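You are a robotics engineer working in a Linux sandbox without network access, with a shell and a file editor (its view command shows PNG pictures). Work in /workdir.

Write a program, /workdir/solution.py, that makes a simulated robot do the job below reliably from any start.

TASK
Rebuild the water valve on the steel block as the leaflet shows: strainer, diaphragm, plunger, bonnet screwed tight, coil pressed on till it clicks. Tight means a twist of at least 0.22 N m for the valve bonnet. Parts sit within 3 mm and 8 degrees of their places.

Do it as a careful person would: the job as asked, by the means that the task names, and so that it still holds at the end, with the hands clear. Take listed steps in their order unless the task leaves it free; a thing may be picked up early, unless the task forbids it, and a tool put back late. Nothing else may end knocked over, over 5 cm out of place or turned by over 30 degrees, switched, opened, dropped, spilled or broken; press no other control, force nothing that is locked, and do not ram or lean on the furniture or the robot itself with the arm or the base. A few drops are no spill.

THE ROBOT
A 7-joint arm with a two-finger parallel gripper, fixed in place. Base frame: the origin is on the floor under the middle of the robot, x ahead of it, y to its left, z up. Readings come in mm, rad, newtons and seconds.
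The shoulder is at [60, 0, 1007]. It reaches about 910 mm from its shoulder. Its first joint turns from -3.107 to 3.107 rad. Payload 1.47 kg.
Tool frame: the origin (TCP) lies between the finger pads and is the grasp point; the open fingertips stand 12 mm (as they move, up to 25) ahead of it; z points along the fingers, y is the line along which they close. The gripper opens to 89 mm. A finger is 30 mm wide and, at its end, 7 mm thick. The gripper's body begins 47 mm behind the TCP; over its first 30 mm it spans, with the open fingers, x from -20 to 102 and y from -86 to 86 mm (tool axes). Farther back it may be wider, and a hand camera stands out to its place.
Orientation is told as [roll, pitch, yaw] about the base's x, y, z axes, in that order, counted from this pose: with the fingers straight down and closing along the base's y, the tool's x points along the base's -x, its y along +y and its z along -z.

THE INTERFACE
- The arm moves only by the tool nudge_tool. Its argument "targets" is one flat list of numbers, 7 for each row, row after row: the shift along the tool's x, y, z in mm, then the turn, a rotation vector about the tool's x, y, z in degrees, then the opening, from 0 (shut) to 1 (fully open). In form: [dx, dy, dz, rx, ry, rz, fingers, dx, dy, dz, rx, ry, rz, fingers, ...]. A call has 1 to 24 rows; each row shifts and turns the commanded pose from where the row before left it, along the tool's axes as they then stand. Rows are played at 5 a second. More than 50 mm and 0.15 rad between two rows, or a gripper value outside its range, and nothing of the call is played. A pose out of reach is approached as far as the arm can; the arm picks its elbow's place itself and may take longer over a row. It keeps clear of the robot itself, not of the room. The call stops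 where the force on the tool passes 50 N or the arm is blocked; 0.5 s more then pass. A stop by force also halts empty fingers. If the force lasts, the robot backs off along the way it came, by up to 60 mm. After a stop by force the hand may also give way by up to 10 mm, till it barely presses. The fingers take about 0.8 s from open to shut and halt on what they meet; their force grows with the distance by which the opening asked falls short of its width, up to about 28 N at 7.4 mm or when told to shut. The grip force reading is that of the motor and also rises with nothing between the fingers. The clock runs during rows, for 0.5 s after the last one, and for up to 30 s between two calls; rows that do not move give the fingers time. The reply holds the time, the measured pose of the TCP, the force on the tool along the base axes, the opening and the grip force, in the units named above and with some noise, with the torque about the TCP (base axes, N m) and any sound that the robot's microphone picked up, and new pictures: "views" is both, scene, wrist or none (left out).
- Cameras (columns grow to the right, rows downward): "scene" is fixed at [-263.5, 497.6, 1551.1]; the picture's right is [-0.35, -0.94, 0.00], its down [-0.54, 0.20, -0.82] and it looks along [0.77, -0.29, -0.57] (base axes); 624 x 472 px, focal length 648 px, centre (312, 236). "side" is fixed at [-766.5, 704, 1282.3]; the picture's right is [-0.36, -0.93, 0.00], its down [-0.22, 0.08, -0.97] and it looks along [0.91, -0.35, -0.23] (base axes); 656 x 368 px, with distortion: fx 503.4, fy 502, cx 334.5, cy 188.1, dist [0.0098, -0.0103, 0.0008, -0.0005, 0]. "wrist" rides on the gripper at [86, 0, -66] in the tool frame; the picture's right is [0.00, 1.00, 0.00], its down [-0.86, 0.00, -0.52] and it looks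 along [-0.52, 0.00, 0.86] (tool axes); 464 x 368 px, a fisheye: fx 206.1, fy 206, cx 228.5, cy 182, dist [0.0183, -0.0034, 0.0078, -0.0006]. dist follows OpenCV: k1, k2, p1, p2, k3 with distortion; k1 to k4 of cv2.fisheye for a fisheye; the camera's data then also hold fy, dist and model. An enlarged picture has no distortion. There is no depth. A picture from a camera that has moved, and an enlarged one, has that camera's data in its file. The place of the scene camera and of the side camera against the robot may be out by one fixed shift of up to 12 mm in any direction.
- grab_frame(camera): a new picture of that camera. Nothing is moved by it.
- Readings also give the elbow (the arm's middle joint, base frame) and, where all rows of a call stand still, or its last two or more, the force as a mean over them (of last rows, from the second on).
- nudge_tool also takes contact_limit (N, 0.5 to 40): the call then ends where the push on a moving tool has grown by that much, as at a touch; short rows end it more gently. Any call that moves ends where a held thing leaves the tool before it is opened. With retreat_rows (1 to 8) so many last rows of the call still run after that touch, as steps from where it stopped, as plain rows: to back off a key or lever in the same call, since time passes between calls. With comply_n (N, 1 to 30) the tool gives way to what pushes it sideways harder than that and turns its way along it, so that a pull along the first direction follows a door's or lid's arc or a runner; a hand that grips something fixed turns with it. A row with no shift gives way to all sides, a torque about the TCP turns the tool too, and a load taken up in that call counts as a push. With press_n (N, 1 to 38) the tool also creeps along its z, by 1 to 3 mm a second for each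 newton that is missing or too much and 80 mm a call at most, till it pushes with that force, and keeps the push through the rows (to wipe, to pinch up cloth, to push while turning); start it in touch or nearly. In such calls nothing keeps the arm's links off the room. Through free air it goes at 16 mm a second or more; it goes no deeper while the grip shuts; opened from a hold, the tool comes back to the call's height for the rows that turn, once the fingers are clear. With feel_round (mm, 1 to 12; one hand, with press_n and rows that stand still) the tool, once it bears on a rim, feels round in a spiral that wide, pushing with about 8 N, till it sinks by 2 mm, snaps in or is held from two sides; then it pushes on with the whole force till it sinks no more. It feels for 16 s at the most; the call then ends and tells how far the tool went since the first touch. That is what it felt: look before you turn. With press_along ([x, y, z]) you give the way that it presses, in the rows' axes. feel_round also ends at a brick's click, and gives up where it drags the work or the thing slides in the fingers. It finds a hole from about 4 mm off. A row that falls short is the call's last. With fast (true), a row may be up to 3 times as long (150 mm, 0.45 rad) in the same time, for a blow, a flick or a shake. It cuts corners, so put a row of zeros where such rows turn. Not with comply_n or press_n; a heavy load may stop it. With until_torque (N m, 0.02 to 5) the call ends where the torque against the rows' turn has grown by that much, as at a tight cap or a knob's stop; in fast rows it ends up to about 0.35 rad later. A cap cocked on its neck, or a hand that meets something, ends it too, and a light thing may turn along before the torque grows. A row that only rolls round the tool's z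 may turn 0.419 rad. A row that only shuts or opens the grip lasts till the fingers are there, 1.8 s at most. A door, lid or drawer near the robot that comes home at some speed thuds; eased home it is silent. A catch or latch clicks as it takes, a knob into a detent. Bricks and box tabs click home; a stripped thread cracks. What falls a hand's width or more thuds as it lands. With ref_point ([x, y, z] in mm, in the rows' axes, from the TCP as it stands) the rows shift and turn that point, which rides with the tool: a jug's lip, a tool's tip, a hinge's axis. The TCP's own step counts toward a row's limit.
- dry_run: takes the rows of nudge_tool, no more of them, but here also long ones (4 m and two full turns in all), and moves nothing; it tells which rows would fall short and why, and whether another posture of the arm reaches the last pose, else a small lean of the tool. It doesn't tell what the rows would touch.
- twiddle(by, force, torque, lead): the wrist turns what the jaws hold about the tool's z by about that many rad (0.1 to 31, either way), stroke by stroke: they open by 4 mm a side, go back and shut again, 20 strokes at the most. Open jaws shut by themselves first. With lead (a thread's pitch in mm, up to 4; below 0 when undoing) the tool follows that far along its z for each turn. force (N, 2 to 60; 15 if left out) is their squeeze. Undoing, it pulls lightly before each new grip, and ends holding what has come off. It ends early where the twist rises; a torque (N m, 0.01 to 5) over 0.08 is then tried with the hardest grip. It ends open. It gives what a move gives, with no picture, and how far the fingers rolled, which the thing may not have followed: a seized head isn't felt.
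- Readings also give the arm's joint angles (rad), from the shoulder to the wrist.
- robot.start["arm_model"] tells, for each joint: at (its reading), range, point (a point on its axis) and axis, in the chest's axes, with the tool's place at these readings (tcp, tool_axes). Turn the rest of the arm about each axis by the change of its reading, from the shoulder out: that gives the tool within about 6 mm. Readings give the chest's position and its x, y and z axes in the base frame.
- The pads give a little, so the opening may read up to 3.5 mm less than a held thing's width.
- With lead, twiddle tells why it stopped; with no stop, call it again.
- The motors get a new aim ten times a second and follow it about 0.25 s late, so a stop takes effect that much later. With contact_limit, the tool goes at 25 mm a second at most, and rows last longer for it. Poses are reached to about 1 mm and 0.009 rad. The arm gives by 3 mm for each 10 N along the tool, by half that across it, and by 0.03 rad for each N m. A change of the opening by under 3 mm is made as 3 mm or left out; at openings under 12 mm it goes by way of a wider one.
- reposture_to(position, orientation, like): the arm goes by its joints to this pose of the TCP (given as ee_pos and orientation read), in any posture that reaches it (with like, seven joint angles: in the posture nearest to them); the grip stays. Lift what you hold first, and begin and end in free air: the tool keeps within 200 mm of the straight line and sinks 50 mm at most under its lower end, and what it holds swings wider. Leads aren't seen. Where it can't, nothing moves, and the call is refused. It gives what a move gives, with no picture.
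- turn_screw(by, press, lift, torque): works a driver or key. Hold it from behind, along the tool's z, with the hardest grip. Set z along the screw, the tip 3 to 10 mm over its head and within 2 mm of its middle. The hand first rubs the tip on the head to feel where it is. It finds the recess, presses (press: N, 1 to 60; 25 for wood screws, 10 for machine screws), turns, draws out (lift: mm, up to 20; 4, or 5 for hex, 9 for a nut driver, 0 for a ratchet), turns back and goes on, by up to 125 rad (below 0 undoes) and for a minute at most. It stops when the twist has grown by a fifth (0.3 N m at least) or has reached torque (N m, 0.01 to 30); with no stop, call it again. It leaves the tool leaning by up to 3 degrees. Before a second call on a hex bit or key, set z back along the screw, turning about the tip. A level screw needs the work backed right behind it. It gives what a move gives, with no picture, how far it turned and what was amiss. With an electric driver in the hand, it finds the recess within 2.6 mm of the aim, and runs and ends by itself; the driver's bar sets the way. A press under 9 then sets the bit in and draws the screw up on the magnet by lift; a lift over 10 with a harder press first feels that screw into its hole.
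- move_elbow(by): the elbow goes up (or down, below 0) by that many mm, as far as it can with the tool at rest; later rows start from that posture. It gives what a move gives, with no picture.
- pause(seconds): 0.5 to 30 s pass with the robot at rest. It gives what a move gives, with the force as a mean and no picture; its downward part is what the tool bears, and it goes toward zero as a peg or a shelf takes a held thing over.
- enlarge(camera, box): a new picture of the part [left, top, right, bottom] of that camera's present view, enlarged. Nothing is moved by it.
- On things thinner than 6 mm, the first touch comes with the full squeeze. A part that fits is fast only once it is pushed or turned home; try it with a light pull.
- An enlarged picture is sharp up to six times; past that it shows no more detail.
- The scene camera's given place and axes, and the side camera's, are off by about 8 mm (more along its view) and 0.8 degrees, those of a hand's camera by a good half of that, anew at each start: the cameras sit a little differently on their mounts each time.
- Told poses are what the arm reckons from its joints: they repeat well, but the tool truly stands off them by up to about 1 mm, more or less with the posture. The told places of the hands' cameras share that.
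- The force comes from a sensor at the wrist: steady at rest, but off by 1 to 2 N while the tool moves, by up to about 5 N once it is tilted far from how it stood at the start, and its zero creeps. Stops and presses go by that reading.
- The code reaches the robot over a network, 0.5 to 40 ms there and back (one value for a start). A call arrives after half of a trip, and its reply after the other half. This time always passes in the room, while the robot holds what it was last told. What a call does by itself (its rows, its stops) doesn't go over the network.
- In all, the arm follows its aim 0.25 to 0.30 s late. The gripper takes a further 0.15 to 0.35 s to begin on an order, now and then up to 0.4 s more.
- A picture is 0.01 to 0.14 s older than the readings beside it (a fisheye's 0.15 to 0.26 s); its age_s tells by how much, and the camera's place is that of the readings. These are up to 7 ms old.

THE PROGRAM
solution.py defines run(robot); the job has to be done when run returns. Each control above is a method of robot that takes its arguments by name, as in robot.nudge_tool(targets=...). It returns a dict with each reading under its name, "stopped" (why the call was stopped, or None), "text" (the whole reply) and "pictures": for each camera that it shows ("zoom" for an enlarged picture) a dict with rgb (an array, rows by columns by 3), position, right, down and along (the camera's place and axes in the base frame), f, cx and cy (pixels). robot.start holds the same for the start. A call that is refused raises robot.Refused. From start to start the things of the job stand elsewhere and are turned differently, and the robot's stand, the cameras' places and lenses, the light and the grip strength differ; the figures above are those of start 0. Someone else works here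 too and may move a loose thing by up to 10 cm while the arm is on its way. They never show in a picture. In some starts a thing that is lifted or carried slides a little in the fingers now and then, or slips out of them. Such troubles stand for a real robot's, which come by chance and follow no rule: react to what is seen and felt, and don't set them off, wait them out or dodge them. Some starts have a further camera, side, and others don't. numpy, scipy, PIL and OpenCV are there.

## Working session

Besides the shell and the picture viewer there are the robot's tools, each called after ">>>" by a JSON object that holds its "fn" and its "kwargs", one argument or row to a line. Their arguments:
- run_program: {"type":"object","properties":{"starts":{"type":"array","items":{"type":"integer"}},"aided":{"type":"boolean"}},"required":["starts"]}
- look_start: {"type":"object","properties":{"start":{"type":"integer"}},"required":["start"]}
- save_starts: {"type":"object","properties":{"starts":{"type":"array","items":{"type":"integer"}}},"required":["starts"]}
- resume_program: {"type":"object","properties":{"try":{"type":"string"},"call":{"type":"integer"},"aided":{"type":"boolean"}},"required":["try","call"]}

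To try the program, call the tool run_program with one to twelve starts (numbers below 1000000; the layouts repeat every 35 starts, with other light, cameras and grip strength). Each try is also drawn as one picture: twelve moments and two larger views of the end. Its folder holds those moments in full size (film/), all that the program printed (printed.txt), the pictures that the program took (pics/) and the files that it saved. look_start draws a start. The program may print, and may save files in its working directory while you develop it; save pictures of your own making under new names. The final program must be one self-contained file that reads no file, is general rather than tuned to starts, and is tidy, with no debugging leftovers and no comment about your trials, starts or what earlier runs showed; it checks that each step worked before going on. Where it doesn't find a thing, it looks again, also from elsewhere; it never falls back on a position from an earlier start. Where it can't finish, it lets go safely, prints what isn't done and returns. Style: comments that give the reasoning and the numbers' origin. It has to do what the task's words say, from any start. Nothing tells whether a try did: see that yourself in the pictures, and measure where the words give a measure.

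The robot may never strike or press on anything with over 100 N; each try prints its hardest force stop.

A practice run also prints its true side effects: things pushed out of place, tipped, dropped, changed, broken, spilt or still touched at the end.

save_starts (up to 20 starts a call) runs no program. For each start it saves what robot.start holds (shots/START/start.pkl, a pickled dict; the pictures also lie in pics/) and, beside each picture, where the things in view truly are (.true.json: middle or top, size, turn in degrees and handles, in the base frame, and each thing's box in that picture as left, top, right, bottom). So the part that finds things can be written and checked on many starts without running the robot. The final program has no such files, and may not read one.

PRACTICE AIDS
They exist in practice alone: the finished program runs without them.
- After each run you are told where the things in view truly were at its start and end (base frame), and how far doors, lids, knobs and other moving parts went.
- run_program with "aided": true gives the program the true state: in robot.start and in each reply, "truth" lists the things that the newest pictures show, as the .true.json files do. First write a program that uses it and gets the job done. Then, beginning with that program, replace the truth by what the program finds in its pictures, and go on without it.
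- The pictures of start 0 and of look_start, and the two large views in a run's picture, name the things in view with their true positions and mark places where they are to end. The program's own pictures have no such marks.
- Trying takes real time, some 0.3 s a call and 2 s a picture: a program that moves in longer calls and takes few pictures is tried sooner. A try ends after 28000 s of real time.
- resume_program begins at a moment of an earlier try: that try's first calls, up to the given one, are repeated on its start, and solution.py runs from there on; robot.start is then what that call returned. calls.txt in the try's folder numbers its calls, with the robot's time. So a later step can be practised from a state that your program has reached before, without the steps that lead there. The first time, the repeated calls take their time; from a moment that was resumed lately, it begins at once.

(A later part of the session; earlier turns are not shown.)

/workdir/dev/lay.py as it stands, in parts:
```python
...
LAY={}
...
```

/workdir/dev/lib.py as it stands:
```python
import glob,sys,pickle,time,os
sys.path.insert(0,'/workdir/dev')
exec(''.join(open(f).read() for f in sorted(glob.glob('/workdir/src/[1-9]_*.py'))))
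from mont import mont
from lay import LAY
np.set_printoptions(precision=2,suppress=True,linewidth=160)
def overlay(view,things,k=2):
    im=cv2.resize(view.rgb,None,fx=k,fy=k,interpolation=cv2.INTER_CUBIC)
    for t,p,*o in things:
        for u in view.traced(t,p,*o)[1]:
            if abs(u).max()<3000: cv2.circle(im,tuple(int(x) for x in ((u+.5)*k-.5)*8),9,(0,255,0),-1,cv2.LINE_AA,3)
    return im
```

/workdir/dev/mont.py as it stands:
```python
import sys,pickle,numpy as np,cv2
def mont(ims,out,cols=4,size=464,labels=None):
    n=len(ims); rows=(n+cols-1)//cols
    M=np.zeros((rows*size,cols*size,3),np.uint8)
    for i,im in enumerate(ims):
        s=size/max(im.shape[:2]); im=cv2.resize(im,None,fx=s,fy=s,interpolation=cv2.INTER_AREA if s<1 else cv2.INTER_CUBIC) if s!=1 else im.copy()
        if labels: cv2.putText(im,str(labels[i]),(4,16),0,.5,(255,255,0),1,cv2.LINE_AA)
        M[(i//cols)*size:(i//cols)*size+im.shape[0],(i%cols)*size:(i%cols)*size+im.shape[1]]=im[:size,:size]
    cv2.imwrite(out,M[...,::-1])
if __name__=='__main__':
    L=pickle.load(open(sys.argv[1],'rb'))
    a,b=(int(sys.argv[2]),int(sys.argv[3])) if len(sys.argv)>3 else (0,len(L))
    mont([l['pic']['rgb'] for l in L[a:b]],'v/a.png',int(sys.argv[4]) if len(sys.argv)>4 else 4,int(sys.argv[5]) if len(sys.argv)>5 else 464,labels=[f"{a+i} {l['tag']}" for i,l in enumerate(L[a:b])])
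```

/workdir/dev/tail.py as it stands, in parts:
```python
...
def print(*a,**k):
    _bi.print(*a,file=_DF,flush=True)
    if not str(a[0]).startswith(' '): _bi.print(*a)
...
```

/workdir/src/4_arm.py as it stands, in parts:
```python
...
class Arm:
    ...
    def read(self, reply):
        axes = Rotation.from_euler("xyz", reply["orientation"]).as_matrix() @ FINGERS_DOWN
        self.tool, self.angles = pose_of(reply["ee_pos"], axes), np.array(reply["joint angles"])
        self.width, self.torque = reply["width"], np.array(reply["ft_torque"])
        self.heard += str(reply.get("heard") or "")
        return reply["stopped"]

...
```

```bash
cd /workdir; cat src/8_job.py; cat dev/tail.py dev/tail2.py
```

```text
# ---------------------------------------------------------------- the job

TIGHT_AT, PITCH = 43.7, 2.3  # the bonnet's base over the table when it is home, and its thread
TWIST = 0.3  # N m: a third more than the 0.22 asked; the pads slip at about twice this
RIBS = 20
STRIDE = 0.13  # rad a row, of the 0.15 allowed
CLICKED_AT = 66.5  # the coil's base once its clip has taken
ATTEMPTS = 7


class Job(Hands):
    def insert(self, part):
        """Lowers the held part into its seat, by sight and then by feel, and lets go."""
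        arm = self.arm
        rise = part.mouth + HOVER - part.seat[2, 3]

        def pose_at(height, spin):
            return self.body.pose @ part.seat @ shift(z=height) @ turn(z=spin) @ inv(self.in_hand)

        def off_seat():
            return inv(self.body.pose @ part.seat) @ arm.tool @ self.in_hand

        self.see_in_hand()
        spin = next((s for s in self.placings(part, self.in_hand) if self.travel(pose_at(rise, s))), None)
        if spin is None:
            raise Upset(f"there is no clear way to the valve with the {part.name}")
        # The seats forgive about 1 mm. A part that catches although it seems in line is tried a little
        # to each side: first along the tool's x, in which the camera is least sure.
        for offset in (0, 0), (0, 0), (1.3, 0), (-1.3, 0), (0, 1.1), (0, -1.1):
            for _ in range(3):
                self.see_in_hand()
                self.track_body()
                off = off_seat()
                if norm(off[:2, 3]) < 3 and tilt_of(off) < 2 * DEG and off[2, 3] > rise - HOVER + 3:
                    break
                if not self.travel(pose_at(rise, spin)):
                    raise Upset(f"there is no clear way to line the {part.name} up")
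            if self.clearance([pose_at(0, spin)], arm.width)[0] < 0:
                raise Upset(f"the {part.name} has slid too far in the fingers")
            aside = shift(*arm.tool[:2, :2] @ offset)
            arm.feel(*[aside @ arm.corrected(pose_at(height, spin)) for height in (rise - HOVER + 2, -3)], force=4)
            if off_seat()[2, 3] < (part.rim - part.seat[2, 3]) / 2:
                return self.let_go()
            self.lift()
        raise Upset(f"the {part.name} does not go in")

    def install(self, part):
        """Fetches a part, puts it in and makes sure that it is there."""
        if part in self.fitted:
            return
        if not (self.near_valve(part) and self.seated(part, part.seat)):
            if part.pose is None or not self.near_valve(part):
                self.survey(part)
            for _ in range(3):
                if tilt_of(part.pose) > 35 * DEG:
                    self.stand_up(part)
                    self.survey(part)
            if tilt_of(part.pose) > 35 * DEG:
                raise Upset(f"the {part.name} does not stay upright")
            self.pick(part)
            self.arm.heard = ""
            self.insert(part)
            if not self.seated(part, part.seat):
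                raise Upset(f"the {part.name} does not sit right")
        self.fitted.append(part)
        self.lost_at = None

    def near_valve(self, part):
        place = self.lost_at if part.pose is None else part.middle()
        return place is not None and norm((place - (self.body.pose @ part.seat)[:3, 3])[:2]) < 25

    def arc(self, bonnet):
        """The longest run of grips round the bonnet, clockwise, that are in reach and clear all the way down."""
        best, opening = [], bonnet.grip[0] + 14
        outward = heading(bonnet.pose[:3, 3] - self.arm.joints.shoulder) - heading(self.body.pose[:3, 0])
        for lean in LEANS:
            grips = []
            for roll in np.arange(-2.6, 2.61, STRIDE):
                grip = top_grip(bonnet, outward - np.pi - roll, lean)
                ends = [self.body.pose @ shift(CHAMBER_X, 0, z) @ grip for z in (TIGHT_AT, bonnet.seat[2, 3] + 14)]
                clear = self.clearance(ends, opening, bonnet).min() > 4
                grips = grips + [grip] if clear and all(self.reachable(pose) is not None for pose in ends) else []
                best = grips if len(grips) > len(best) else best
            if len(best) > 15:
                break
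        if len(best) < 5:
            raise Upset("there is no room to turn the bonnet")
        return best

    def read_bonnet(self, bonnet):
        """The bonnet's height in the body's frame, and the turn of its ribs within their spacing."""
        self.track_body()
        view = self.arm.zoom(bonnet.middle(), bonnet.size + 6)
        axis = self.body.pose @ shift(CHAMBER_X)
        guesses = [axis @ shift(z=bonnet.pose[2, 3] - self.table + dz) for dz in (0, -1.5, 1.5)]
        tries = [fit([view], bonnet, guess, [.15, .15, 2, .004, .004, 0], 1.5) for guess in guesses]
        pose, share = max(tries, key=lambda entry: entry[1])
        if share < SEEN:
            if bonnet.pose[2, 3] > self.table + bonnet.seat[2, 3] - 1:  # the thread has not taken: put it on anew
                self.fitted.remove(bonnet)
            raise Upset("the bonnet does not sit square on the valve")
        bonnet.pose = pose
        angles = heading(carry(inv(axis), view.eye)) + np.linspace(-1, 1, 120) * 2 * np.pi / RIBS * 2
        wall = np.array([np.c_[23 * np.cos(angles), 23 * np.sin(angles), z + 0 * angles] for z in range(5, 16, 2)])
        pixels = view.project(carry(bonnet.pose, wall)).astype(np.float32)
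        shade = cv2.remap(view.rgb.mean(2).astype(np.float32), pixels, None, cv2.INTER_LINEAR).mean(0)
        ribs = np.angle(np.sum(np.gradient(shade) * np.hanning(len(shade)) * np.exp(1j * RIBS * angles))) / RIBS
        return bonnet.pose[2, 3] - self.table, ribs

    def bears_twist(self, bonnet, zero):
        """Winds the wrist up a degree at a time till the twist stands above TWIST for two readings at rest."""
        axis, borne = bonnet.pose[:3, 3], 0
        for _ in range(9):
            self.arm.play([shift(*axis) @ turn(z=0 if borne else -DEG) @ shift(*-axis) @ self.arm.aim])
            borne = borne + 1 if self.arm.torque[2] - zero > TWIST else 0
            if borne == 2:
                return True
        return False

    def screw_down(self, bonnet):
        """Turns the bonnet home stroke by stroke.

        Ribs snatching at the pads also make the torque jump, so one reading proves nothing. It is
        tight once it is down and, in a fresh grip, bears the twist at rest while its ribs stay put.
        """
        self.install(bonnet)
        arm, width, grips = self.arm, bonnet.grip[0], self.arc(bonnet)

        def pose_at(angle, height):
            return self.body.pose @ shift(CHAMBER_X, 0, height) @ turn(z=-angle) @ grips[0]

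        arm.set_opening(width + 14)
        if not self.travel(self.drawn_in(self.standing_off(bonnet, pose_at(0, bonnet.pose[2, 3] - self.table)))):
            raise Upset("there is no clear way to the bonnet")
        height, _ = self.read_bonnet(bonnet)
        if arm.feel(*[arm.corrected(pose_at(0, height + z)) for z in (14, 0)], force=5, step=3):
            raise Upset("the fingers met something beside the bonnet")
        arm.move([arm.aim])
        height, ribs = self.read_bonnet(bonnet)
        for stroke in range(30):
            # Briskly down to 0.7 mm short of home, as the height is good to half that; then slowly.
            room, free = STRIDE * (len(grips) - 1), (height - TIGHT_AT - 0.7) / PITCH * 2 * np.pi
            brisk = free > 0.4
            angles = np.arange(0, min(room, free), STRIDE) if brisk else np.arange(0, min(room, 2.5), 0.04)
            heights, zero = height - PITCH * angles / (2 * np.pi), arm.torque[2]
            # Till the thread has taken, it is pressed on lightly: 1 mm of the arm's give is 2 to 3 N.
            press = 1.0 if height > bonnet.seat[2, 3] - 1 else 0.0
            poses = [arm.corrected(pose_at(angle, z - press)) for angle, z in zip(angles, heights)]
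            self.shut_on(bonnet, width)
            stopped = arm.play(poses[1:], until_torque=2 * TWIST if brisk else TWIST)
            bore_it = stopped and height < TIGHT_AT + 1.5 and self.bears_twist(bonnet, zero)
            done = np.argmin([norm(rotvec(inv(pose) @ arm.tool)) for pose in poses])
            arm.set_opening(width + 14)
            bonnet.pose = shift(z=heights[done] - height) @ bonnet.pose
            back = np.linspace(angles[done], 0, int(angles[done] / STRIDE) + 2)
            arm.move([arm.corrected(pose_at(angle, heights[done])) for angle in back])
            before, (height, ribs) = ribs, self.read_bonnet(bonnet)
            # Within one rib's spacing, the ribs tell how far it went.
            stood = angles[done] < 15 * DEG and abs(wrap(ribs - before, 2 * np.pi / RIBS)) < 3 * DEG
            if bore_it and stood and height < TIGHT_AT + 1:
                return arm.back_off(stand_off(bonnet, inv(grips[0])))
        raise Upset("the bonnet does not come tight")

    def press_home(self, coil):
        """Presses on the coil's top, a fingertip each side of the bonnet's tube, till its clip takes.

        The grip alone would slide at 16 N, and the clip needs about 20.
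        """
        arm, opening = self.arm, 18.5
        arm.set_opening(opening)
        top = self.body.pose @ coil.seat @ shift(z=coil.height)
        # Leaning, the fingertips bear with their lower edge, so that edge goes over the middle.
        poses = [top @ turn(z=spin) @ pose_of((0, 0, 0), FINGERS_DOWN) @ turn(y=lean)
                 @ shift(PAD_HALF * np.sign(lean), 0, -fingertip(opening)) for lean in LEANS for spin in circle(12)]
        poses.sort(key=lambda pose: 10 * tilt_of(pose @ turn(y=np.pi)) + norm(rotvec(inv(arm.aim) @ pose)))
        pose = next((p for p in poses if self.reachable(p) is not None and self.travel(shift(z=14) @ p)), None)
        if pose is None:
            raise Upset("there is no clear way to the top of the coil")
        before = self.body.pose
        self.track_body()
        pose = arm.corrected(self.body.pose @ inv(before) @ pose)
        touched = arm.feel(shift(z=8) @ pose, shift(z=-6) @ pose, force=4)
        if not touched or arm.tool[2, 3] > pose[2, 3] + 2.5:
            raise Upset("the fingers did not land on the coil")
        for force in 26, 36:
            if "snap" not in arm.heard and "click" not in arm.heard:
                arm.feel(shift(z=-23) @ arm.aim, force=force, step=1)
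        arm.move(between(arm.aim, shift(z=25) @ pose, 8))
        if "snap" not in arm.heard and "click" not in arm.heard:
            raise Upset("the coil has not clicked")

    def check_result(self):
        """A last look at the two parts that still show."""
        strainer, coil = self.parts[0], self.parts[-1]
        self.install(strainer)
        if not self.seated(strainer, strainer.seat):
            self.fitted.remove(strainer)
            raise Upset("the strainer does not sit right")
        known = coil.pose
        if not self.seated(coil, shift(CHAMBER_X, 0, CLICKED_AT)):
            coil.pose = known
            raise Upset("the coil does not sit right")

    def stand_clear(self):
        self.arm.set_opening(self.arm.width + 14)
        self.arm.back_off(50)
        self.arm.raise_elbow()

    def recover(self):
        """Ends with the hand empty and clear, and with the valve's place known."""
        arm, part = self.arm, self.held
        if part and arm.width < EMPTY:
            self.lost_at = arm.tool[:3, 3]
            self.held, part.squeeze, part.pose = None, 1.0, None
        if self.held:
            self.lift()
        else:
            self.stand_clear()
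        if self.valve_lost:
            self.refind_body()
        if self.held:
            with suppress(Upset):  # unseen, it still goes down by feel
                self.see_in_hand()
            self.put_down()

    def rebuild(self):
        strainer, diaphragm, plunger, bonnet, coil = self.parts
        self.to_do = [("find the valve and the parts", self.get_bearings)]
        self.to_do += [(f"fit the {part.name}", partial(self.install, part)) for part in self.parts[:4]]
        self.to_do += [("screw the bonnet tight", partial(self.screw_down, bonnet)),
                       ("fit the coil", partial(self.install, coil)),
                       ("press the coil home", partial(self.press_home, coil)),
                       ("check the result", self.check_result),
                       ("take the hand away", self.stand_clear)]
        while self.to_do:
            name, step = self.to_do[0]
            for attempt in range(ATTEMPTS):
                try:
                    if attempt:
                        self.recover()
                    step()
                    break
                except (Upset, self.robot.Refused) as trouble:
                    print(f"{name}: {trouble}")
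            else:
                raise GiveUp(f"{ATTEMPTS} attempts to {name} failed")
            self.to_do.pop(0)

    def let_go_safely(self):
        """Sets down what is held, if need be on whatever lies below, and stands clear."""
        self.valve_lost = False
        with suppress(Upset, self.robot.Refused):
            return self.recover()
        with suppress(Upset, self.robot.Refused):
            if self.held:
                self.arm.feel(shift(z=self.table + 20 - self.arm.aim[2, 3]) @ self.arm.aim, force=4)
                self.let_go()


def run(robot):
    job = Job(robot)
    try:
        job.rebuild()
        print("The valve is rebuilt.")
    except GiveUp as reason:
        job.let_go_safely()
        print(f"Stopped: {reason}. Not done: {', '.join(name for name, _ in job.to_do)}.")

# ================= debugging tail (never part of the final program)
import pickle as _pk, time as _tm, traceback as _tb
np.set_printoptions(precision=2,suppress=True,linewidth=170)
import builtins as _bi
_DF=open('dbg.txt','w') if __name__!='solution' or not __import__('os').path.exists('src') else None
def print(*a,**k):
    _bi.print(*a,file=_DF,flush=True)
    if not str(a[0]).startswith(' '): _bi.print(*a)
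_LOG=[]; _T={}; _t0=_tm.time()
def _truth(r):
    for t in r.get('truth') or []: _T[t['name'].split()[-1]]=t
_last=['']
class _Spy:
    def __init__(s,r): s._r=r; s.start=r.start; s.Refused=r.Refused; s.t=0; _truth(r.start)
    def __getattr__(s,n):
        f=getattr(s._r,n)
        def g(**k):
            r=f(**k); _old=dict(_T); _truth(r); s.t=r.get('t',s.t)
            for _n,_t in _T.items():
                _o=_old.get(_n); _h=_J.held.name if _J.held else ''
                if _o and _n!=_h and _n!=_last[0] and norm(np.subtract(_o['centre'],_t['centre']))>4: print(f'MOVED [{s.t:.0f}] {_n} {_o["centre"]} -> {_t["centre"]} t{_t.get("tilt")} tcp {r.get("ee_pos")}')
            if r.get('truth'): _last[0]=_J.held.name if _J.held else ''
            if r.get('stopped'): print(f'      [{s.t:.0f}] {n} stopped: {r["stopped"][:70]} F={r.get("wrist_force")} T={r.get("ft_torque")}')
            if r.get('heard'): print(f'      [{s.t:.0f}] HEARD {r["heard"]}')
            for kk in r:
                if 'short' in kk: print('      ',kk,r[kk])
            return r
        return g
_view=Arm.view
def _v(self,pic):
    v=_view(self,pic); v.idx=len(_LOG)
    _LOG.append(dict(pic=pic,tool=self.tool.copy(),width=self.width,mend=self.mend.copy(),truth=dict(_T),q=self.angles.copy(),tag='',fits=[])); return v
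Arm.view=_v
_fit=fit
def fit(views,thing,guess,doubt,reach,others=(),about=None):
    pose,share=_fit(views,thing,guess,doubt,reach,others,about)
    i=getattr(views[-1],'idx',None)
    if i is not None: _LOG[i]['fits'].append(dict(name=thing.name,guess=guess,pose=pose,share=share,doubt=doubt,reach=reach,about=about,others=[(o.name,o.pose.copy()) for o in others]))
    return pose,share
_move=Arm.move
def _m(self,poses):
    q=self.angles
    for p in poses:
        s=self.joints.solve(q,p); q=q if s is None else s[0]
    _move(self,poses); gap=inv(poses[-1])@self.tool
    if abs(q-self.angles).max()>.25 or norm(gap[:3,3])>1.5 or norm(rotvec(gap))>.012: print('      move: gap',gap[:3,3],rotvec(gap)/DEG,'q',self.angles,'dq',self.angles-q)
Arm.move=_m
def _wrapm(cls,name,fmt=None):
    f=getattr(cls,name)
    def g(self,*a,**k):
        t=_tm.process_time(); r=f(self,*a,**k)
        print(f'  [{self.robot.t:.0f}s pic {len(_LOG)} cpu {_tm.process_time()-t:.1f}] {name}',*[x.name for x in a if hasattr(x,'name')],fmt(self,r,*a) if fmt else '')
        return r
    setattr(cls,name,g)
def _ps(p): return 'None' if p is None else f'{p[:3,3]} y{heading(p[:3,0])/DEG:.1f} t{tilt_of(p)/DEG:.1f}'
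def _tr(n):
    t=_T.get(n); return '' if not t else f'TRUE {t["centre"]} y{t.get("yaw")} t{t.get("tilt")}'
_wrapm(Bench,'locate_board',lambda s,r:_ps(s.board.pose)+_tr('board'))
_wrapm(Bench,'map_obstacles',lambda s,r,*a:(f'{_ps(s.leaflet.pose@shift((s.leaflet.solids[0].low[0]+s.leaflet.solids[0].high[0])/2))} w{(s.leaflet.solids[0].high-s.leaflet.solids[0].low)[0]:.0f}' if s.leaflet else 'NO LEAFLET')+f' clutter {0 if s.clutter is None else s.clutter.n} '+_tr('leaflet'))
_wrapm(Bench,'find_body',lambda s,r,*a:_ps(r)+_tr('body'))
_wrapm(Bench,'calibrate',lambda s,r:_ps(s.body.pose)+f' mend {s.arm.mend[:3,3]} {rotvec(s.arm.mend)/DEG}')
def _tp(part,pose):
    t=_T.get(part.name)
    if pose is None: return 'None '+_tr(part.name)
    if not t: return _ps(pose)
    c=carry(pose,np.array([0,3. if part.name=='coil' else 0,dict(strainer=13.3,diaphragm=10,plunger=14,bonnet=28,coil=14)[part.name]]))
    return f'err {c-t["centre"]} y{heading(pose[:3,0])/DEG:.1f}/{t["yaw"]} t{tilt_of(pose)/DEG:.1f}/{t["tilt"]}'
_wrapm(Finder,'measure',lambda s,r,p,g:f'{r[1]:.2f} '+_tp(p,r[0]))
_wrapm(Finder,'hunt',lambda s,r,p,*a:_tp(p,r))
_wrapm(Finder,'survey')
_wrapm(Finder,'track_body',lambda s,r,*a:f'{_LOG[-1]["fits"][-1]["share"]:.2f} '+_ps(s.body.pose))
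_wrapm(Finder,'see_in_hand',lambda s,r:f'{[round(float(f["share"]),2) for f in _LOG[-1]["fits"]]} w{s.arm.width} in_hand {s.in_hand[:3,3]} sl{np.arctan2(s.in_hand[0,2],-s.in_hand[2,2])/DEG:.1f} seat {(inv(s.body.pose@s.held.seat)@s.held.pose)[:3,3]} '+_tp(s.held,s.held.pose)+f' TH{carry(inv(s.arm.tool),np.array(_T[s.held.name]["centre"]))}')
_wrapm(Finder,'seated',lambda s,r,p,seat:f'{r} {[round(float(f["share"]),2) for f in _LOG[-1]["fits"]]} '+('' if p.pose is None else _ps(inv(s.body.pose@seat)@p.pose))+' '+_tp(p,p.pose))
_wrapm(Hands,'take',lambda s,r,*a:f'w{s.arm.width} tilt {norm(split(s.arm.tool)[1])/DEG:.0f} q7 {s.arm.angles[6]:.2f}')
_wrapm(Hands,'pick'); _wrapm(Hands,'stand_up'); _wrapm(Hands,'put_down',lambda s,r,*a:f'tilt {norm(split(s.arm.tool)[1])/DEG:.0f}')
_wrapm(Job,'insert',lambda s,r,*a:f'tilt {norm(split(s.arm.tool)[1])/DEG:.0f} q7 {s.arm.angles[6]:.2f}')
_wrapm(Job,'arc',lambda s,r,*a:len(r)); _wrapm(Job,'read_bonnet',lambda s,r,b:f'z {r[0]:.2f} ribs {r[1]/DEG:.1f} sh {max(f["share"] for f in _LOG[-1]["fits"]):.2f} '+_tr('bonnet')+f' body y{_T.get("body",{}).get("yaw")}')
_wrapm(Job,'press_home'); _wrapm(Job,'recover')
_init=Job.__init__
def _i(self,robot):
    global _J
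    _J=self; _init(self,robot)
Job.__init__=_i
_run=run
def run(robot):
    robot=_Spy(robot)
    try: _run(robot)
    except Exception: _tb.print_exc(file=__import__('sys').stdout)
    finally:
        for l in _LOG: l['table']=_J.table; l['board']=_J.board.pose; l['body']=_J.body.pose; l['leaflet']=_J.leaflet and (_J.leaflet.pose,_J.leaflet.solids[0].low,_J.leaflet.solids[0].high)
        _pk.dump(_LOG,open('log.pkl','wb')); print('real',_tm.time()-_t0,'robot',robot.t)
_bt=Job.bears_twist
def _b(self,b,z):
    r=_bt(self,b,z); print('      bears',r,self.arm.torque,z); return r
Job.bears_twist=_b
```

```bash
cd /workdir; cat src/3_vision.py; cat dev/mock.py
```

```text
# ---------------------------------------------------------------- pictures

EDGE_BINS = 8


class View:
    """A picture with its camera.

    mend is the hand camera's mounting error, shared by all its views and filled in by the
    calibration; fingers are what stood in the way when the picture was taken.
    """

    def __init__(self, picture, mend=np.eye(4), fingers=None):
        self.rgb, self.mend, self.fingers = picture["rgb"], mend, [fingers] if fingers else []
        u, _, vt = np.linalg.svd(np.array([picture["right"], picture["down"], picture["along"]], float).T)
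        self.told = pose_of(picture["position"], u @ vt)
        self.focal = np.array([picture["f"], picture.get("fy", picture["f"])])
        self.centre = np.array([picture["cx"], picture["cy"]]) - 0.5  # told from the pixel's corner
        self.fisheye = np.array(picture["dist"]) if picture.get("model") == "fisheye" else None
        self.size = np.array(self.rgb.shape[1::-1])
        smooth = cv2.GaussianBlur(self.rgb.astype(np.float32), (0, 0), 0.8)
        self.slopes = [cv2.Sobel(smooth, -1, dx, 1 - dx, scale=1 / 8) for dx in (1, 0)]
        self.steepness = np.sqrt((self.slopes[0] ** 2 + self.slopes[1] ** 2).sum(2))
        self.grain = max(float(np.percentile(self.steepness, 35)), 0.6)  # most of a picture is blank

    @property
    def camera(self):
        return self.told @ self.mend

    @property
    def eye(self):
        return self.camera[:3, 3]

    def bend(self, angle):
        return 1 + np.polyval(np.r_[self.fisheye[::-1], 0], angle ** 2)

    def project(self, points, camera=None):
        seen = carry(inv(self.camera if camera is None else camera), points)
        if self.fisheye is None:
            return seen[..., :2] / np.maximum(seen[..., 2:], 1.0) * self.focal + self.centre
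        aside = norm(seen[..., :2], axis=-1, keepdims=True) + 1e-9
        angle = np.arctan2(aside, seen[..., 2:])
        return seen[..., :2] / aside * angle * self.bend(angle) * self.focal + self.centre

    def rays(self, pixels):
        flat = (np.asarray(pixels, float) - self.centre) / self.focal
        aside = norm(flat, axis=-1, keepdims=True) + 1e-9
        angle = np.arctan(aside) if self.fisheye is None else aside / self.bend(aside / self.bend(aside))
        return np.concatenate([flat / aside * np.sin(angle), np.cos(angle)], -1) @ self.camera[:3, :3].T

    def on_level(self, pixels, height):
        rays = self.rays(pixels)
        return self.eye + rays * (height - self.eye[2]) / np.minimum(rays[..., 2:], -0.05)

    def inside(self, pixels, margin=3):
        return ((pixels >= margin) & (pixels < self.size - 1 - margin)).all(-1)

    def scale(self, point):
        """Pixels to the mm around a point."""
        pixels = self.project(np.array([point, point + self.camera[:3, 0]]))
        return norm(pixels[1] - pixels[0])

    def traced(self, thing, pose, others=()):
        """A thing's visible edge points (own frame), their pixels, and the edges' normals there."""
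        edges = thing.outline(pose, self.eye, [*others, *self.fingers])
        pixels = self.project(carry(pose, edges[:, :3]))
        along = unit(self.project(carry(pose, edges[:, :3] + 0.1 * edges[:, 3:])) - pixels)
        return edges[:, :3], pixels, along[:, ::-1] * (1, -1)

    def slope(self, pixels, ways):
        """The colour's steepness at rows of pixels, each row along its own way."""
        pixels = pixels.astype(np.float32)
        gx, gy = [cv2.remap(s, pixels, None, cv2.INTER_CUBIC) for s in self.slopes]
        return norm(gx * ways[:, None, :1] + gy * ways[:, None, 1:], axis=2)

    def edge_maps(self, slack):
        """For each of EDGE_BINS directions: how well an edge of it shows within slack pixels, 0 to 1.

        Part of the mean over all directions is taken off, or clutter would match everything.
        """
        strength = np.minimum(self.steepness / (8 * self.grain), 1) * (self.steepness > 2.5 * self.grain)
        kernel = cv2.getStructuringElement(cv2.MORPH_ELLIPSE, (2 * int(slack) + 1,) * 2)
        maps = []
        for angle in circle(EDGE_BINS) / 2:
            share = norm(self.slopes[0] * np.cos(angle) + self.slopes[1] * np.sin(angle), axis=2)
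            share /= self.steepness + 1e-6
            maps.append(cv2.dilate((strength * share ** 8).astype(np.float32), kernel))
        maps = np.array([cv2.GaussianBlur(m, (0, 0), 0.3 + slack / 3) for m in maps])
        return maps - 0.5 * maps.mean(0)

    def colour(self, name):
        """Where the picture has this colour, once its bright greys (the table) are made white."""
        rgb = cv2.GaussianBlur(self.rgb.astype(np.float32), (0, 0), 0.7) + 4
        light = rgb.mean(2)
        greys = (np.ptp(rgb, axis=2) < 0.3 * light) & (light > 30)
        bright = greys & (light >= np.percentile(light[greys], 70)) if greys.any() else light > 0
        r, g, b = np.moveaxis(rgb / np.median(rgb[bright], axis=0), 2, 0)
        return {"wood": (b < 0.68 * r) & (g > 0.5 * r) & (g < 0.88 * r) & (b < 0.9 * g) & (r > 0.2),
                "red": (g < 0.48 * r) & (b < 0.52 * r) & (r > 0.2),
                "blue": (r < 0.55 * b) & (g < 0.85 * b) & (b > 0.25),
                "black": np.maximum(np.maximum(r, g), b) < 0.33,
                "white": np.minimum(np.minimum(r, g), b) > 0.6}[name]


def search(view, thing, stances, cells, reach, step, others=(), plane=np.eye(3)):
    """Tries a thing at every grid point within reach of each cell, in each stance.

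    The grid is level, or spanned by the first two rows of plane. Returns (score, pose) for the
    best try of each cell, the best first. What shows of the thing is worked out once a cell,
    as it hardly changes within one.
    """
    if not len(cells):
        return []
    maps = view.edge_maps(max(1.0, 0.6 * step * view.scale(np.mean(cells, axis=0))))
    offsets, found = grid(reach, step) @ plane, []
    for cell in cells:
        tries = []
        for stance in stances:
            pose = shift(*cell) @ stance
            points, _, normals = view.traced(thing, pose, others)
            if len(points) < 20:
                continue
            some = np.linspace(0, len(points) - 1, min(len(points), 90)).astype(int)
            bins = np.round(np.arctan2(normals[some, 1], normals[some, 0]) * EDGE_BINS / np.pi).astype(int)
            pixels = view.project(carry(pose, points[some]) + offsets[:, None])
            u, v = np.moveaxis(np.clip(np.round(pixels), 0, view.size - 1).astype(int), 2, 0)
            scores = (maps[bins % EDGE_BINS, v, u] * view.inside(pixels)).mean(1)
            tries.append((scores.max(), shift(*offsets[scores.argmax()]) @ pose))
        found += sorted(tries, key=lambda entry: -entry[0])[:1]
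    return sorted(found, key=lambda entry: -entry[0])


class Match:
    """The picture's edges that lie nearest to a thing's, within reach pixels."""

    def __init__(self, view, thing, pose, reach, others=()):
        points, pixels, normals = view.traced(thing, pose, others)
        shown = view.inside(pixels)
        self.view, self.points, self.pixels, self.normals = view, points[shown], pixels[shown], normals[shown]
        self.sought = self.normals
        if not shown.any():
            return
        steps = np.arange(-np.ceil(reach) - 0.5, np.ceil(reach) + 0.6, 0.5)
        probes = self.pixels[:, None] + self.normals[:, None] * steps[:, None]
        across, along = view.slope(probes, self.normals), view.slope(probes, self.normals[:, ::-1] * (1, -1))
        here = across[:, 1:-1]
        peaks = (here > across[:, :-2]) & (here >= across[:, 2:])
        peaks &= (here > 2.5 * view.grain) & (here > 1.8 * along[:, 1:-1])
        worth = peaks * np.sqrt(here) * np.exp(-(steps[1:-1] / reach) ** 2)
        rows, best = np.arange(len(worth)), worth.argmax(1) + 1
        before, top, after = (across[rows, best + k] for k in (-1, 0, 1))
        offsets = steps[best] + 0.25 * (before - after) / np.minimum(before - 2 * top + after, -1e-6)
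        hit = worth.max(1) > 0
        self.pixels = (self.pixels + self.normals * offsets[:, None])[hit]
        self.points, self.normals = self.points[hit], self.normals[hit]

    def misses(self, pose, camera_change=np.eye(4)):
        pixels = self.view.project(carry(pose, self.points), self.view.camera @ camera_change)
        return ((pixels - self.pixels) * self.normals).sum(1)


def adjust(misses, doubt, start, noise):
    """Robust least squares for a few unknowns, each expected within its doubt of zero."""
    values = np.array(start, float)
    for _ in range(4):
        now = misses(values)
        slopes = np.array([misses(values + 1e-3 * d) - now for d in np.diag(doubt)]).T * 1e3
        # Neighbouring edge samples err together, so four of them count as one.
        weights = 0.25 / (noise ** 2 + now ** 2)
        normal = slopes.T @ (slopes * weights[:, None]) + np.eye(len(values))
        values -= doubt * np.linalg.solve(normal, slopes.T @ (weights * now) + values / doubt)
    return values


def fit(views, thing, guess, doubt, reach, others=(), about=None):
    """Fits a thing's edges, which lie within reach mm of the guess.

    doubt tells how far the guess may be out along and round the axes of the frame `about`
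    (the thing's own if left out). Returns the pose and the share of its edges that show there.
    """
    about = guess if about is None else about
    doubt, inner = np.maximum(doubt, 1e-4), inv(about) @ guess
    scales = [view.scale(guess[:3, 3]) for view in views]

    def posed(six):
        return about @ nudged(six) @ inner

    six = np.zeros(6)
    for mm in *np.geomspace(reach, 0.35, 5), 0.35:
        reaches = [max(1.5, mm * scale) for scale in scales]
        matches = [Match(view, thing, posed(six), px, others) for view, px in zip(views, reaches)]
        if sum(len(match.points) for match in matches) < 12:
            return guess, 0.0
        six = adjust(lambda v: np.concatenate([m.misses(posed(v)) for m in matches]), doubt, six,
                     max(0.5, np.mean(reaches) / 3))
    # The share is that of the direction in which it is lowest: one long straight edge proves nothing.
    found = np.vstack([m.normals[np.abs(m.misses(posed(six))) < max(0.8, 0.3 * scale)]
                       for m, scale in zip(matches, scales)])
    sought = np.vstack([match.sought for match in matches])
    shares = np.linalg.eigvals(np.linalg.solve(sought.T @ sought + 2 * np.eye(2), found.T @ found))
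    return posed(six), shares.real.min()


def find_board(view, height=None):
    """The board's pose from its wooden outline, or None. Its known size tells its height if that is not given."""
    wood = cv2.morphologyEx(view.colour("wood").astype(np.uint8), cv2.MORPH_OPEN, np.ones((2, 2)))
    wood = cv2.morphologyEx(wood, cv2.MORPH_CLOSE, np.ones((3, 3)))
    best, least = None, 0.15
    for contour in cv2.findContours(wood, cv2.RETR_EXTERNAL, cv2.CHAIN_APPROX_NONE)[0]:
        pixels = contour[:, 0].astype(float)
        if cv2.contourArea(contour) < 600 or not view.inside(pixels, 1).all():
            continue
        level = view.eye[2] - 500 if height is None else height + BOARD_RIM - 3
        outline = view.on_level(pixels, level)[:, :2].astype(np.float32)
        middle, sides, angle = cv2.minAreaRect(outline)
        ratios = np.sort(sides)[::-1] / BOARD_SIZE
        top = np.r_[middle, level]
        if height is None:
            top, ratios = view.eye + (top - view.eye) / ratios.mean(), ratios / ratios.mean()
        # A wrong shape, ragged corners and a hollow outline all count against a patch.
        area = sides[0] * sides[1]
        fault = np.abs(ratios - 1).max() + 0.6 * (1 - cv2.contourArea(cv2.convexHull(outline)) / area)
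        fault += 0.2 * (1 - cv2.contourArea(outline) / area)
        if fault < least:
            yaw = (angle + 90 * (sides[0] < sides[1])) * DEG
            best, least = shift(*top - (BOARD_RIM - 3) * UP) @ turn(z=yaw), fault
    return best


def stereo_points(first, second):
    """Corners that show in two views, placed where their rays meet."""
    a, b = (cv2.cvtColor(view.rgb, cv2.COLOR_RGB2GRAY) for view in (first, second))
    here = cv2.goodFeaturesToTrack(a, 1200, 0.01, 3)
    if here is None:
        return np.zeros((0, 3))
    there = cv2.calcOpticalFlowPyrLK(a, b, here, None, winSize=(11, 11), maxLevel=3)[0]
    back = cv2.calcOpticalFlowPyrLK(b, a, there, None, winSize=(11, 11), maxLevel=3)[0]
    steady = norm(back - here, axis=2)[:, 0] < 0.3
    u, v = first.rays(here[steady, 0]), second.rays(there[steady, 0])
    base, square = second.eye - first.eye, np.cross(u, v)
    depth = (np.cross(base, v) * square).sum(1) / np.maximum((square ** 2).sum(1), 1e-9)
    points = first.eye + u * depth[:, None]
    meet = norm(second.project(points) - there[steady, 0], axis=1) < 0.7
    free = ~np.any([f.hides(points, view.eye) for view in (first, second) for f in view.fingers], axis=0)
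    return points[meet & free & (depth > 80) & (depth < 800)]


def leaning_sheet(points, table, eye):
    """The leaflet as a thick slab behind the plane that most of the raised corners share, or None."""
    random, best = np.random.default_rng(0), np.zeros(len(points), bool)
    for _ in range(300 * (len(points) >= 25)):
        a, b, c = points[random.choice(len(points), 3, replace=False)]
        normal = unit(np.cross(b - a, c - a))
        near = np.abs((points - a) @ normal) < 5
        if 0.15 < abs(normal[2]) < 0.8 and near.sum() > best.sum():
            best = near
    if best.sum() < 25:
        return None
    middle = points[best].mean(0)
    normal = np.linalg.svd(points[best] - middle, full_matrices=False)[2][2]
    normal *= np.sign(normal[2])
    level = unit(np.cross(UP, normal))
    slope = np.cross(normal, level)
    pose = pose_of(middle - slope * (middle[2] - table) / slope[2], np.c_[level, slope, normal])
    along = carry(inv(pose), points[best])[:, 0]
    along = along[np.abs(along - np.median(along)) < 400]
    # It is an A3 sheet whose print ends within 20 mm of its edges. An end close to the camera was
    # seen whole; at a far end the rest of the 420 mm may be hidden. 130 mm behind it take in its stand.
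    ends = np.array([along.min(), along.max()])
    seen = np.abs(ends - carry(inv(pose), eye)[0]) < 150
    ends += np.where(seen & ~seen[::-1], 20, max(20, 400 - np.ptp(ends))) * (-1, 1)
    return Thing("leaflet", [Box(ends, (0, 310), (-130, 3))], pose=pose)


# crude kinematic stand-in for the simulator: smoke tests and planning tests only
exec(open('/workdir/dev/lib.py').read())
import copy
CEN=dict(strainer=(0,0,13.3),diaphragm=(0,0,10),plunger=(0,0,14),bonnet=(0,0,28),coil=(0,3,14))
COL=dict(strainer=(40,70,170),diaphragm=(35,35,35),plunger=(150,150,150),bonnet=(120,125,130),coil=(190,30,30))
class Fake:
    class Refused(Exception): pass
    def __init__(s,n):
        s.start=pickle.load(open(f'/workdir/shots/{n}/start.pkl','rb')); T=LAY[n]; s.t=0
        a=Arm(s); s.j=a.joints; s.q=a.angles; s.pose=a.tool; s.mount=a.mount; s.lens=a.lens; s.w=88.7; s.held=None; s.tq=0; s.hook=None; s.calls=0
        s.body=valve_body(); s.board=parts_board(); s.parts=valve_parts(); s.seated=[]; s.minc=99
        s.body.pose=shift(*T['body']['centre'][:2],750)@turn(z=T['body']['yaw']*DEG)
        if 'board' in T: s.board.pose=shift(*T['board']['centre'][:2],750)@turn(z=T['board']['yaw']*DEG)
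        else:
            b=next(b for b in (find_board(View(s.start['pictures'][c]),750) for c in ('wrist','scene','side') if c in s.start['pictures']) if b is not None); s.board.pose=b
        l=T.get('leaflet'); s.leaflet=l and Thing('leaflet',[Box((-210,210),(0,310),(-130,3))],pose=shift(*l['centre'][:2],750)@turn(z=l['yaw']*DEG)@shift(0,-100,0)@turn(x=60*DEG))
        for p in s.parts:
            t=T[p.name]; s.put(p,t['centre'],t['yaw']*DEG,t['tilt'])
    def ground(s,c): return Finder.ground(type('x',(),dict(board=s.board,body=s.body,table=750)),np.array(c,float))
    def put(s,p,c,yaw,tilt,spin=0): p.pose=shift(*c[:2],s.ground(c))@p.resting(turn(z=yaw)@turn(y=tilt*DEG)@turn(z=spin))
    def reply(s,stop=None,**k):
        e=Rotation.from_matrix(s.pose[:3,:3]@FINGERS_DOWN).as_euler('xyz')
        return dict(t=s.t,ee_pos=s.pose[:3,3].tolist(),orientation=e.tolist(),width=s.w,ft_torque=[0,0,s.tq],stopped=stop,**{'joint angles':s.q.tolist()},**k)
    def between_pads(s):
        for p in s.parts[::-1]:
            P=carry(inv(s.pose)@p.pose,p.skin); m=(abs(P[:,0])<15)&(P[:,2]<fingertip(min(s.w,46)))&(abs(P[:,1])<s.w/2+1)
            if m.sum()>2: return p,np.ptp(P[m,1])
        return None,0
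    def nudge_tool(s,targets,contact_limit=None,until_torque=None):
        rows=np.reshape(targets,(-1,7)); assert len(rows)<=24; s.calls+=1; heard=''
        for r in rows:
            s.t+=.2; assert norm(r[:3])<=50 and (norm(r[3:6])*DEG<=.15), r
            new=s.pose@nudged([*r[:3],*r[3:6]*DEG]); w=r[6]*88.7; assert 0<=r[6]<=1
            if s.hook:
                st=s.hook(s)
                if st: return s.reply(st)
            if s.held and w>s.w+1:
                p=s.held; s.held=None; s.tq=0; p.squeeze=1; s.settle(p)
            if not s.held and w<s.w:
                p,pw=s.between_pads()
                if p and w<pw: s.held=p; s.inh=inv(s.pose)@p.pose; s.w=pw*(.55 if p.soft else 1); p.squeeze=.55 if p.soft else 1; s.inh=s.inh@turn(z=heading(s.inh[1,:2])-np.pi/2) if p.soft else s.inh
            if not s.held: s.w=w
            sol=s.j.solve(s.q,new)
            if sol is None: print('FAKE: out of reach',new[:3,3]); return s.reply('out of reach')
            p=s.held; coil=s.parts[4]
            if p and p.name=='bonnet' and p in s.seated and abs(r[5])>.1 and abs(r[2])<3:
                z=p.pose[2,3]-abs(r[5])/360*2.3
                if z<750+43.7: s.tq=.5; s.pose,s.q=new,sol[0]; return s.reply('torque' if until_torque else None)
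                p.pose[2,3]=z
            elif p:
                pp=new@s.inh; low=carry(pp,p.skin)[:,2].min(); home=s.body.pose@p.seat
                fl=home[2,3] if norm((pp-home)[:2,3])<4 else s.ground(p.middle(pp))
                if low<fl-.3 and new[2,3]<s.pose[2,3]-.01:
                    new=shift(z=fl-low)@new; p.pose=new@s.inh; s.pose=new
                    return s.reply('the force on the tool changed by as much as was asked' if contact_limit else 'force 50')
                p.pose=pp
                if p in s.seated and low>fl+3: s.seated.remove(p)
            elif contact_limit and coil in s.seated and abs(s.w-18.5)<1 and coil.distance(carry(new,hand_skin(s.w))).min()<0:
                if contact_limit>20: heard='snap'; coil.pose[2,3]=816.5
                return s.reply('the force on the tool changed by as much as was asked',heard=heard)
            s.pose,s.q=new,sol[0]
            if (abs(s.q[[0,2,4,6]])>3.1).any(): print('FAKE: joint limit',s.q)
            pts=carry(new,hand_skin(s.w))
            for t in [s.body,s.board,s.leaflet,*s.parts]:
                if t and t is not s.held and t.distance(pts).min()<-1.5: print('FAKE: hand in',t.name,round(s.t),round(t.distance(pts).min(),1))
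        s.t+=.5; return s.reply()
    def move_elbow(s,by):
        for _ in range(60):
            tool,pts,ax=s.j.forward(s.q); J=np.c_[np.cross(ax,tool[:3,3]-pts),250*ax].T; n=np.linalg.svd(J)[2][-1]
            c=[s.j.solve(s.q+k*.05*n,s.pose) for k in (1,-1)]; c=[x for x in c if x and x[1][3][2]>pts[3][2]+.02]
            if not c: break
            s.q=max(c,key=lambda x:x[1][3][2])[0]
        return s.reply()
    def settle(s,p):
        home=s.body.pose@p.seat
        if p in s.seated: return
        if norm((p.pose-home)[:2,3])<3: p.pose=shift(*home[:3,3])@turn(z=heading(p.pose[:3,0])); s.seated.append(p)
        elif tilt_of(p.pose)<p.rights+.1: s.put(p,p.middle(),heading(p.pose[:3,0]),0)
        else: s.put(p,p.middle(),heading(p.pose[:3,2]),min(p.tips,key=lambda t:abs(t*DEG-tilt_of(p.pose))))
    def render(s,pic,size):
        K=2; pic['rgb']=np.zeros((size[1],size[0],3),np.uint8); v=View(pic); im=np.full((size[1]*K,size[0]*K,3),205,np.uint8)
        hand=Thing('f',finger_boxes(s.w)+HAND_BOXES[:1],pose=s.pose)
        px=lambda P:np.clip((v.project(P)+.5)*K-.5,-9000,9000)
        things=[s.board,s.body]+sorted(s.parts,key=lambda p:-norm(p.middle()-v.eye))
        for t in things+[hand]:
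            c={'board':(200,140,80),'valve body':(110,115,120),'f':(25,25,25)}.get(t.name) or COL[t.name]
            for k,so in enumerate(t.solids):
                P=carry(t.pose,so.surface(8.)*[1,t.squeeze,1])
                if (carry(inv(v.camera),P)[:,2]<5).any(): continue
                if t is s.body and k: c=(170,165,150)
                if t in s.seated and t.name in('strainer','diaphragm'): continue
                cv2.fillConvexPoly(im,cv2.convexHull(np.round(px(P)).astype(np.int32)),c)
        for t in things[1:]:
            e=t.outline(t.pose,v.eye,[o for o in things[1:]+[hand] if o is not t]); L=3.1 if t is s.body else 1.1
            if not len(e): continue
            e=e[carry(inv(v.camera)@t.pose,e[:,:3])[:,2]>5]
            L=np.where(np.abs(e[:,2])>17,1.1,L)[:,None]
            a,b=px(carry(t.pose,e[:,:3]-L*e[:,3:])),px(carry(t.pose,e[:,:3]+L*e[:,3:]))
            n=unit((b-a)[:,::-1]*(1,-1))*1.5
            for u,w,m in zip(a,b,n):
                for sg,c in((1,(250,250,250)),(-1,(0,0,0))): cv2.line(im,tuple(int(x) for x in (u+sg*m)*8),tuple(int(x) for x in (w+sg*m)*8),c,2,cv2.LINE_AA,3)
        pic['rgb']=cv2.resize(im,size,interpolation=cv2.INTER_AREA); return pic
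    def cam(s,C,**k): return dict(position=C[:3,3],right=C[:3,0],down=C[:3,1],along=C[:3,2],**k)
    def grab_frame(s,camera):
        if camera!='wrist': return s.reply(pictures={camera:s.start['pictures'][camera]})
        p=dict(s.start['pictures']['wrist']); p.update(s.cam(s.pose@s.mount))
        return s.reply(pictures=dict(wrist=s.render(p,(464,368))))
    def enlarge(s,camera,box):
        assert 0<=box[0]<box[2]<=464 and 0<=box[1]<box[3]<=368,box
        C=s.pose@s.mount; z=s.lens.rays(np.array([(box[0]+box[2])/2,(box[1]+box[3])/2]))@s.lens.camera[:3,:3]
        x=unit(np.cross([0,1,0],z)); C=C@pose_of((0,0,0),np.c_[x,np.cross(z,x),z])
        s.lastpic=s.render(s.cam(C,f=232/np.tan((box[2]-box[0])/2/206),cx=232,cy=232),(464,464))
        return s.reply(pictures=dict(zoom=s.lastpic))
def job_for(f,bearings=False):
    j=Job(f); j.leaflet=f.leaflet; j.map_obstacles=lambda p:None
    if not bearings:
        j.table=750; j.board.pose=f.board.pose.copy(); j.body.pose=f.body.pose.copy(); j.get_bearings=lambda:None
    return j
if __name__=='__main__':
    for n in map(int,sys.argv[1:]):
        f=Fake(n); j=job_for(f,True); t=time.time()
        j.read_bonnet=(lambda rb:lambda b:(rb(b)[0],0.))(j.read_bonnet)
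        try: j.rebuild(); print(n,'done',f.t,f.calls,time.time()-t,[p.name for p in f.seated])
        except GiveUp as e: print(n,'gave up',e); j.let_go_safely(); cv2.imwrite('/workdir/v/a.png',f.lastpic['rgb'][...,::-1])
```

```bash
cd /workdir/dev; cat ed.py; cat m5.py; cat m3.py; python3 - <<'P'
exec(open('/workdir/dev/lib.py').read())
for n in sorted(LAY):
    T=LAY[n]; print(n,{k:(np.round(v['centre'][:2]).astype(int).tolist(),round(v['yaw']),*([round(v['tilt'])] if v.get('tilt') else [])) for k,v in T.items() if k in('body','board','leaflet')}, [k for k in T if k not in ('body','board','leaflet','strainer','diaphragm','plunger','bonnet','coil')])
P
```

```text
def sub(f,a,b,c=1):
    f='/workdir/src/'+f; s=open(f).read(); assert s.count(a)>=1,(f,a); open(f,'w').write(s.replace(a,b,c))
def block(f,a,b,new):
    f='/workdir/src/'+f; s=open(f).read(); i=s.index(a); j=s.index(b,i) if b else len(s); open(f,'w').write(s[:i]+new+s[j:])
exec(open('mock.py').read().split("if __name__")[0])
n=int(sys.argv[1]); f=Fake(n); j=job_for(f,True)
j.read_bonnet=(lambda rb:lambda b:(rb(b)[0],0.))(j.read_bonnet)
tv=j.travel
def travel(g):
    r=tv(g); print(sys._getframe(1).f_code.co_name,r,f.q.round(1),(split(g)[1]/DEG).round()); return r
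j.travel=travel
ATTEMPTS=1
try: j.rebuild()
except GiveUp as e: print(e)
exec(open('mock.py').read().split("if __name__")[0])
n=int(sys.argv[1]); f=Fake(n); j=job_for(f); p=j.parts[int(sys.argv[2])]
for a,b in zip(j.parts,f.parts): a.pose=b.pose.copy()
for w,pose,width in sorted(j.side_grips(p),key=lambda e:-e[0])[:24]:
    inh=inv(pose)@p.pose; way=[pose@shift(z=-b) for b in (0,15,30)]
    print(round(w,1),width,'slant',round(np.arctan2(inh[0,2],-inh[2,2])/DEG),inh[:3,3],'clear',j.clearance(way,width+8,p).min().round(1),j.reachable(pose) is not None,bool(j.route(j.standing_off(p,pose))))
0 {'body': ([711, 86], 113), 'board': ([495, 130], 180)} []
1 {'body': ([729, 97], -161), 'board': ([487, 110], 171)} []
2 {'body': ([614, 325], 103)} []
3 {'body': ([721, 209], 137), 'board': ([488, 226], 171)} []
4 {'body': ([678, 272], -163), 'leaflet': ([717, 40], 170)} ['top', 'saucer', 'stub', 'peel']
5 {'body': ([702, 293], 120)} []
6 {'body': ([712, 124], 167), 'board': ([493, 128], 179)} []
7 {'body': ([673, 251], -48), 'board': ([441, 209], 179)} []
8 {'body': ([672, 249], 61), 'leaflet': ([648, -2], -175), 'board': ([446, 258], -166)} ['top']
9 {'body': ([331, 452], -144), 'leaflet': ([498, 625], -48)} []
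10 {'body': ([705, 280], -86), 'leaflet': ([668, -33], 176), 'board': ([504, 240], 175)} ['top', 'saucer', 'peel', 'stub']
11 {'body': ([674, 230], 85)} []
12 {'body': ([657, 321], -105), 'board': ([445, 280], 180), 'leaflet': ([728, 45], 168)} ['top']
13 {'body': ([654, 301], 117), 'board': ([439, 269], 178), 'leaflet': ([651, 72], -178)} []
14 {'body': ([634, 327], 101), 'board': ([445, 280], -180), 'leaflet': ([647, 59], -173)} []
15 {'body': ([629, 255], 65), 'board': ([413, 316], -166)} []
16 {'body': ([650, 173], 77), 'board': ([432, 178], 180)} []
17 {'body': ([624, 241], -125), 'board': ([395, 280], -180)} []
18 {'body': ([625, 314], -110), 'board': ([400, 304], -175), 'leaflet': ([568, 61], -179)} []
19 {'body': ([680, 122], 155), 'board': ([445, 154], -177)} []
21 {'body': ([710, 150], 71), 'leaflet': ([658, -131], -179), 'board': ([498, 177], 172)} ['top', 'saucer', 'peel', 'stub']
22 {'body': ([658, 166], 176), 'board': ([440, 144], 179)} []
23 {'body': ([635, 318], -42), 'board': ([396, 290], 179), 'leaflet': ([632, 53], 178)} []
24 {'body': ([664, 173], -173), 'board': ([441, 193], -175), 'leaflet': ([720, -36], 179)} []
25 {'body': ([311, 561], 74), 'board': ([366, 342], -96), 'leaflet': ([618, 525], -86)} []
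26 {'body': ([684, 205], 91), 'board': ([490, 221], 174)} []
27 {'body': ([669, 195], -6), 'board': ([445, 230], -180)} []
28 {'body': ([691, 311], -82), 'board': ([487, 277], -178), 'leaflet': ([704, 38], -179)} []
29 {'body': ([708, 206], 129), 'leaflet': ([676, -16], -179)} ['top', 'stub', 'saucer', 'peel']
30 {'body': ([713, 294], -179), 'board': ([501, 211], -179)} []
31 {'body': ([463, 362], -79), 'board': ([499, 150], -90), 'leaflet': ([712, 431], -98)} []
32 {'body': ([651, 178], 180), 'leaflet': ([631, -76], -176), 'board': ([449, 188], -179)} ['top', 'peel', 'saucer', 'stub', 'sponge']
33 {'body': ([631, 205], -150), 'board': ([398, 262], -167)} []
34 {'body': ([728, 217], 62), 'leaflet': ([671, -51], -176)} ['top', 'saucer', 'stub', 'peel', 'mug']
```

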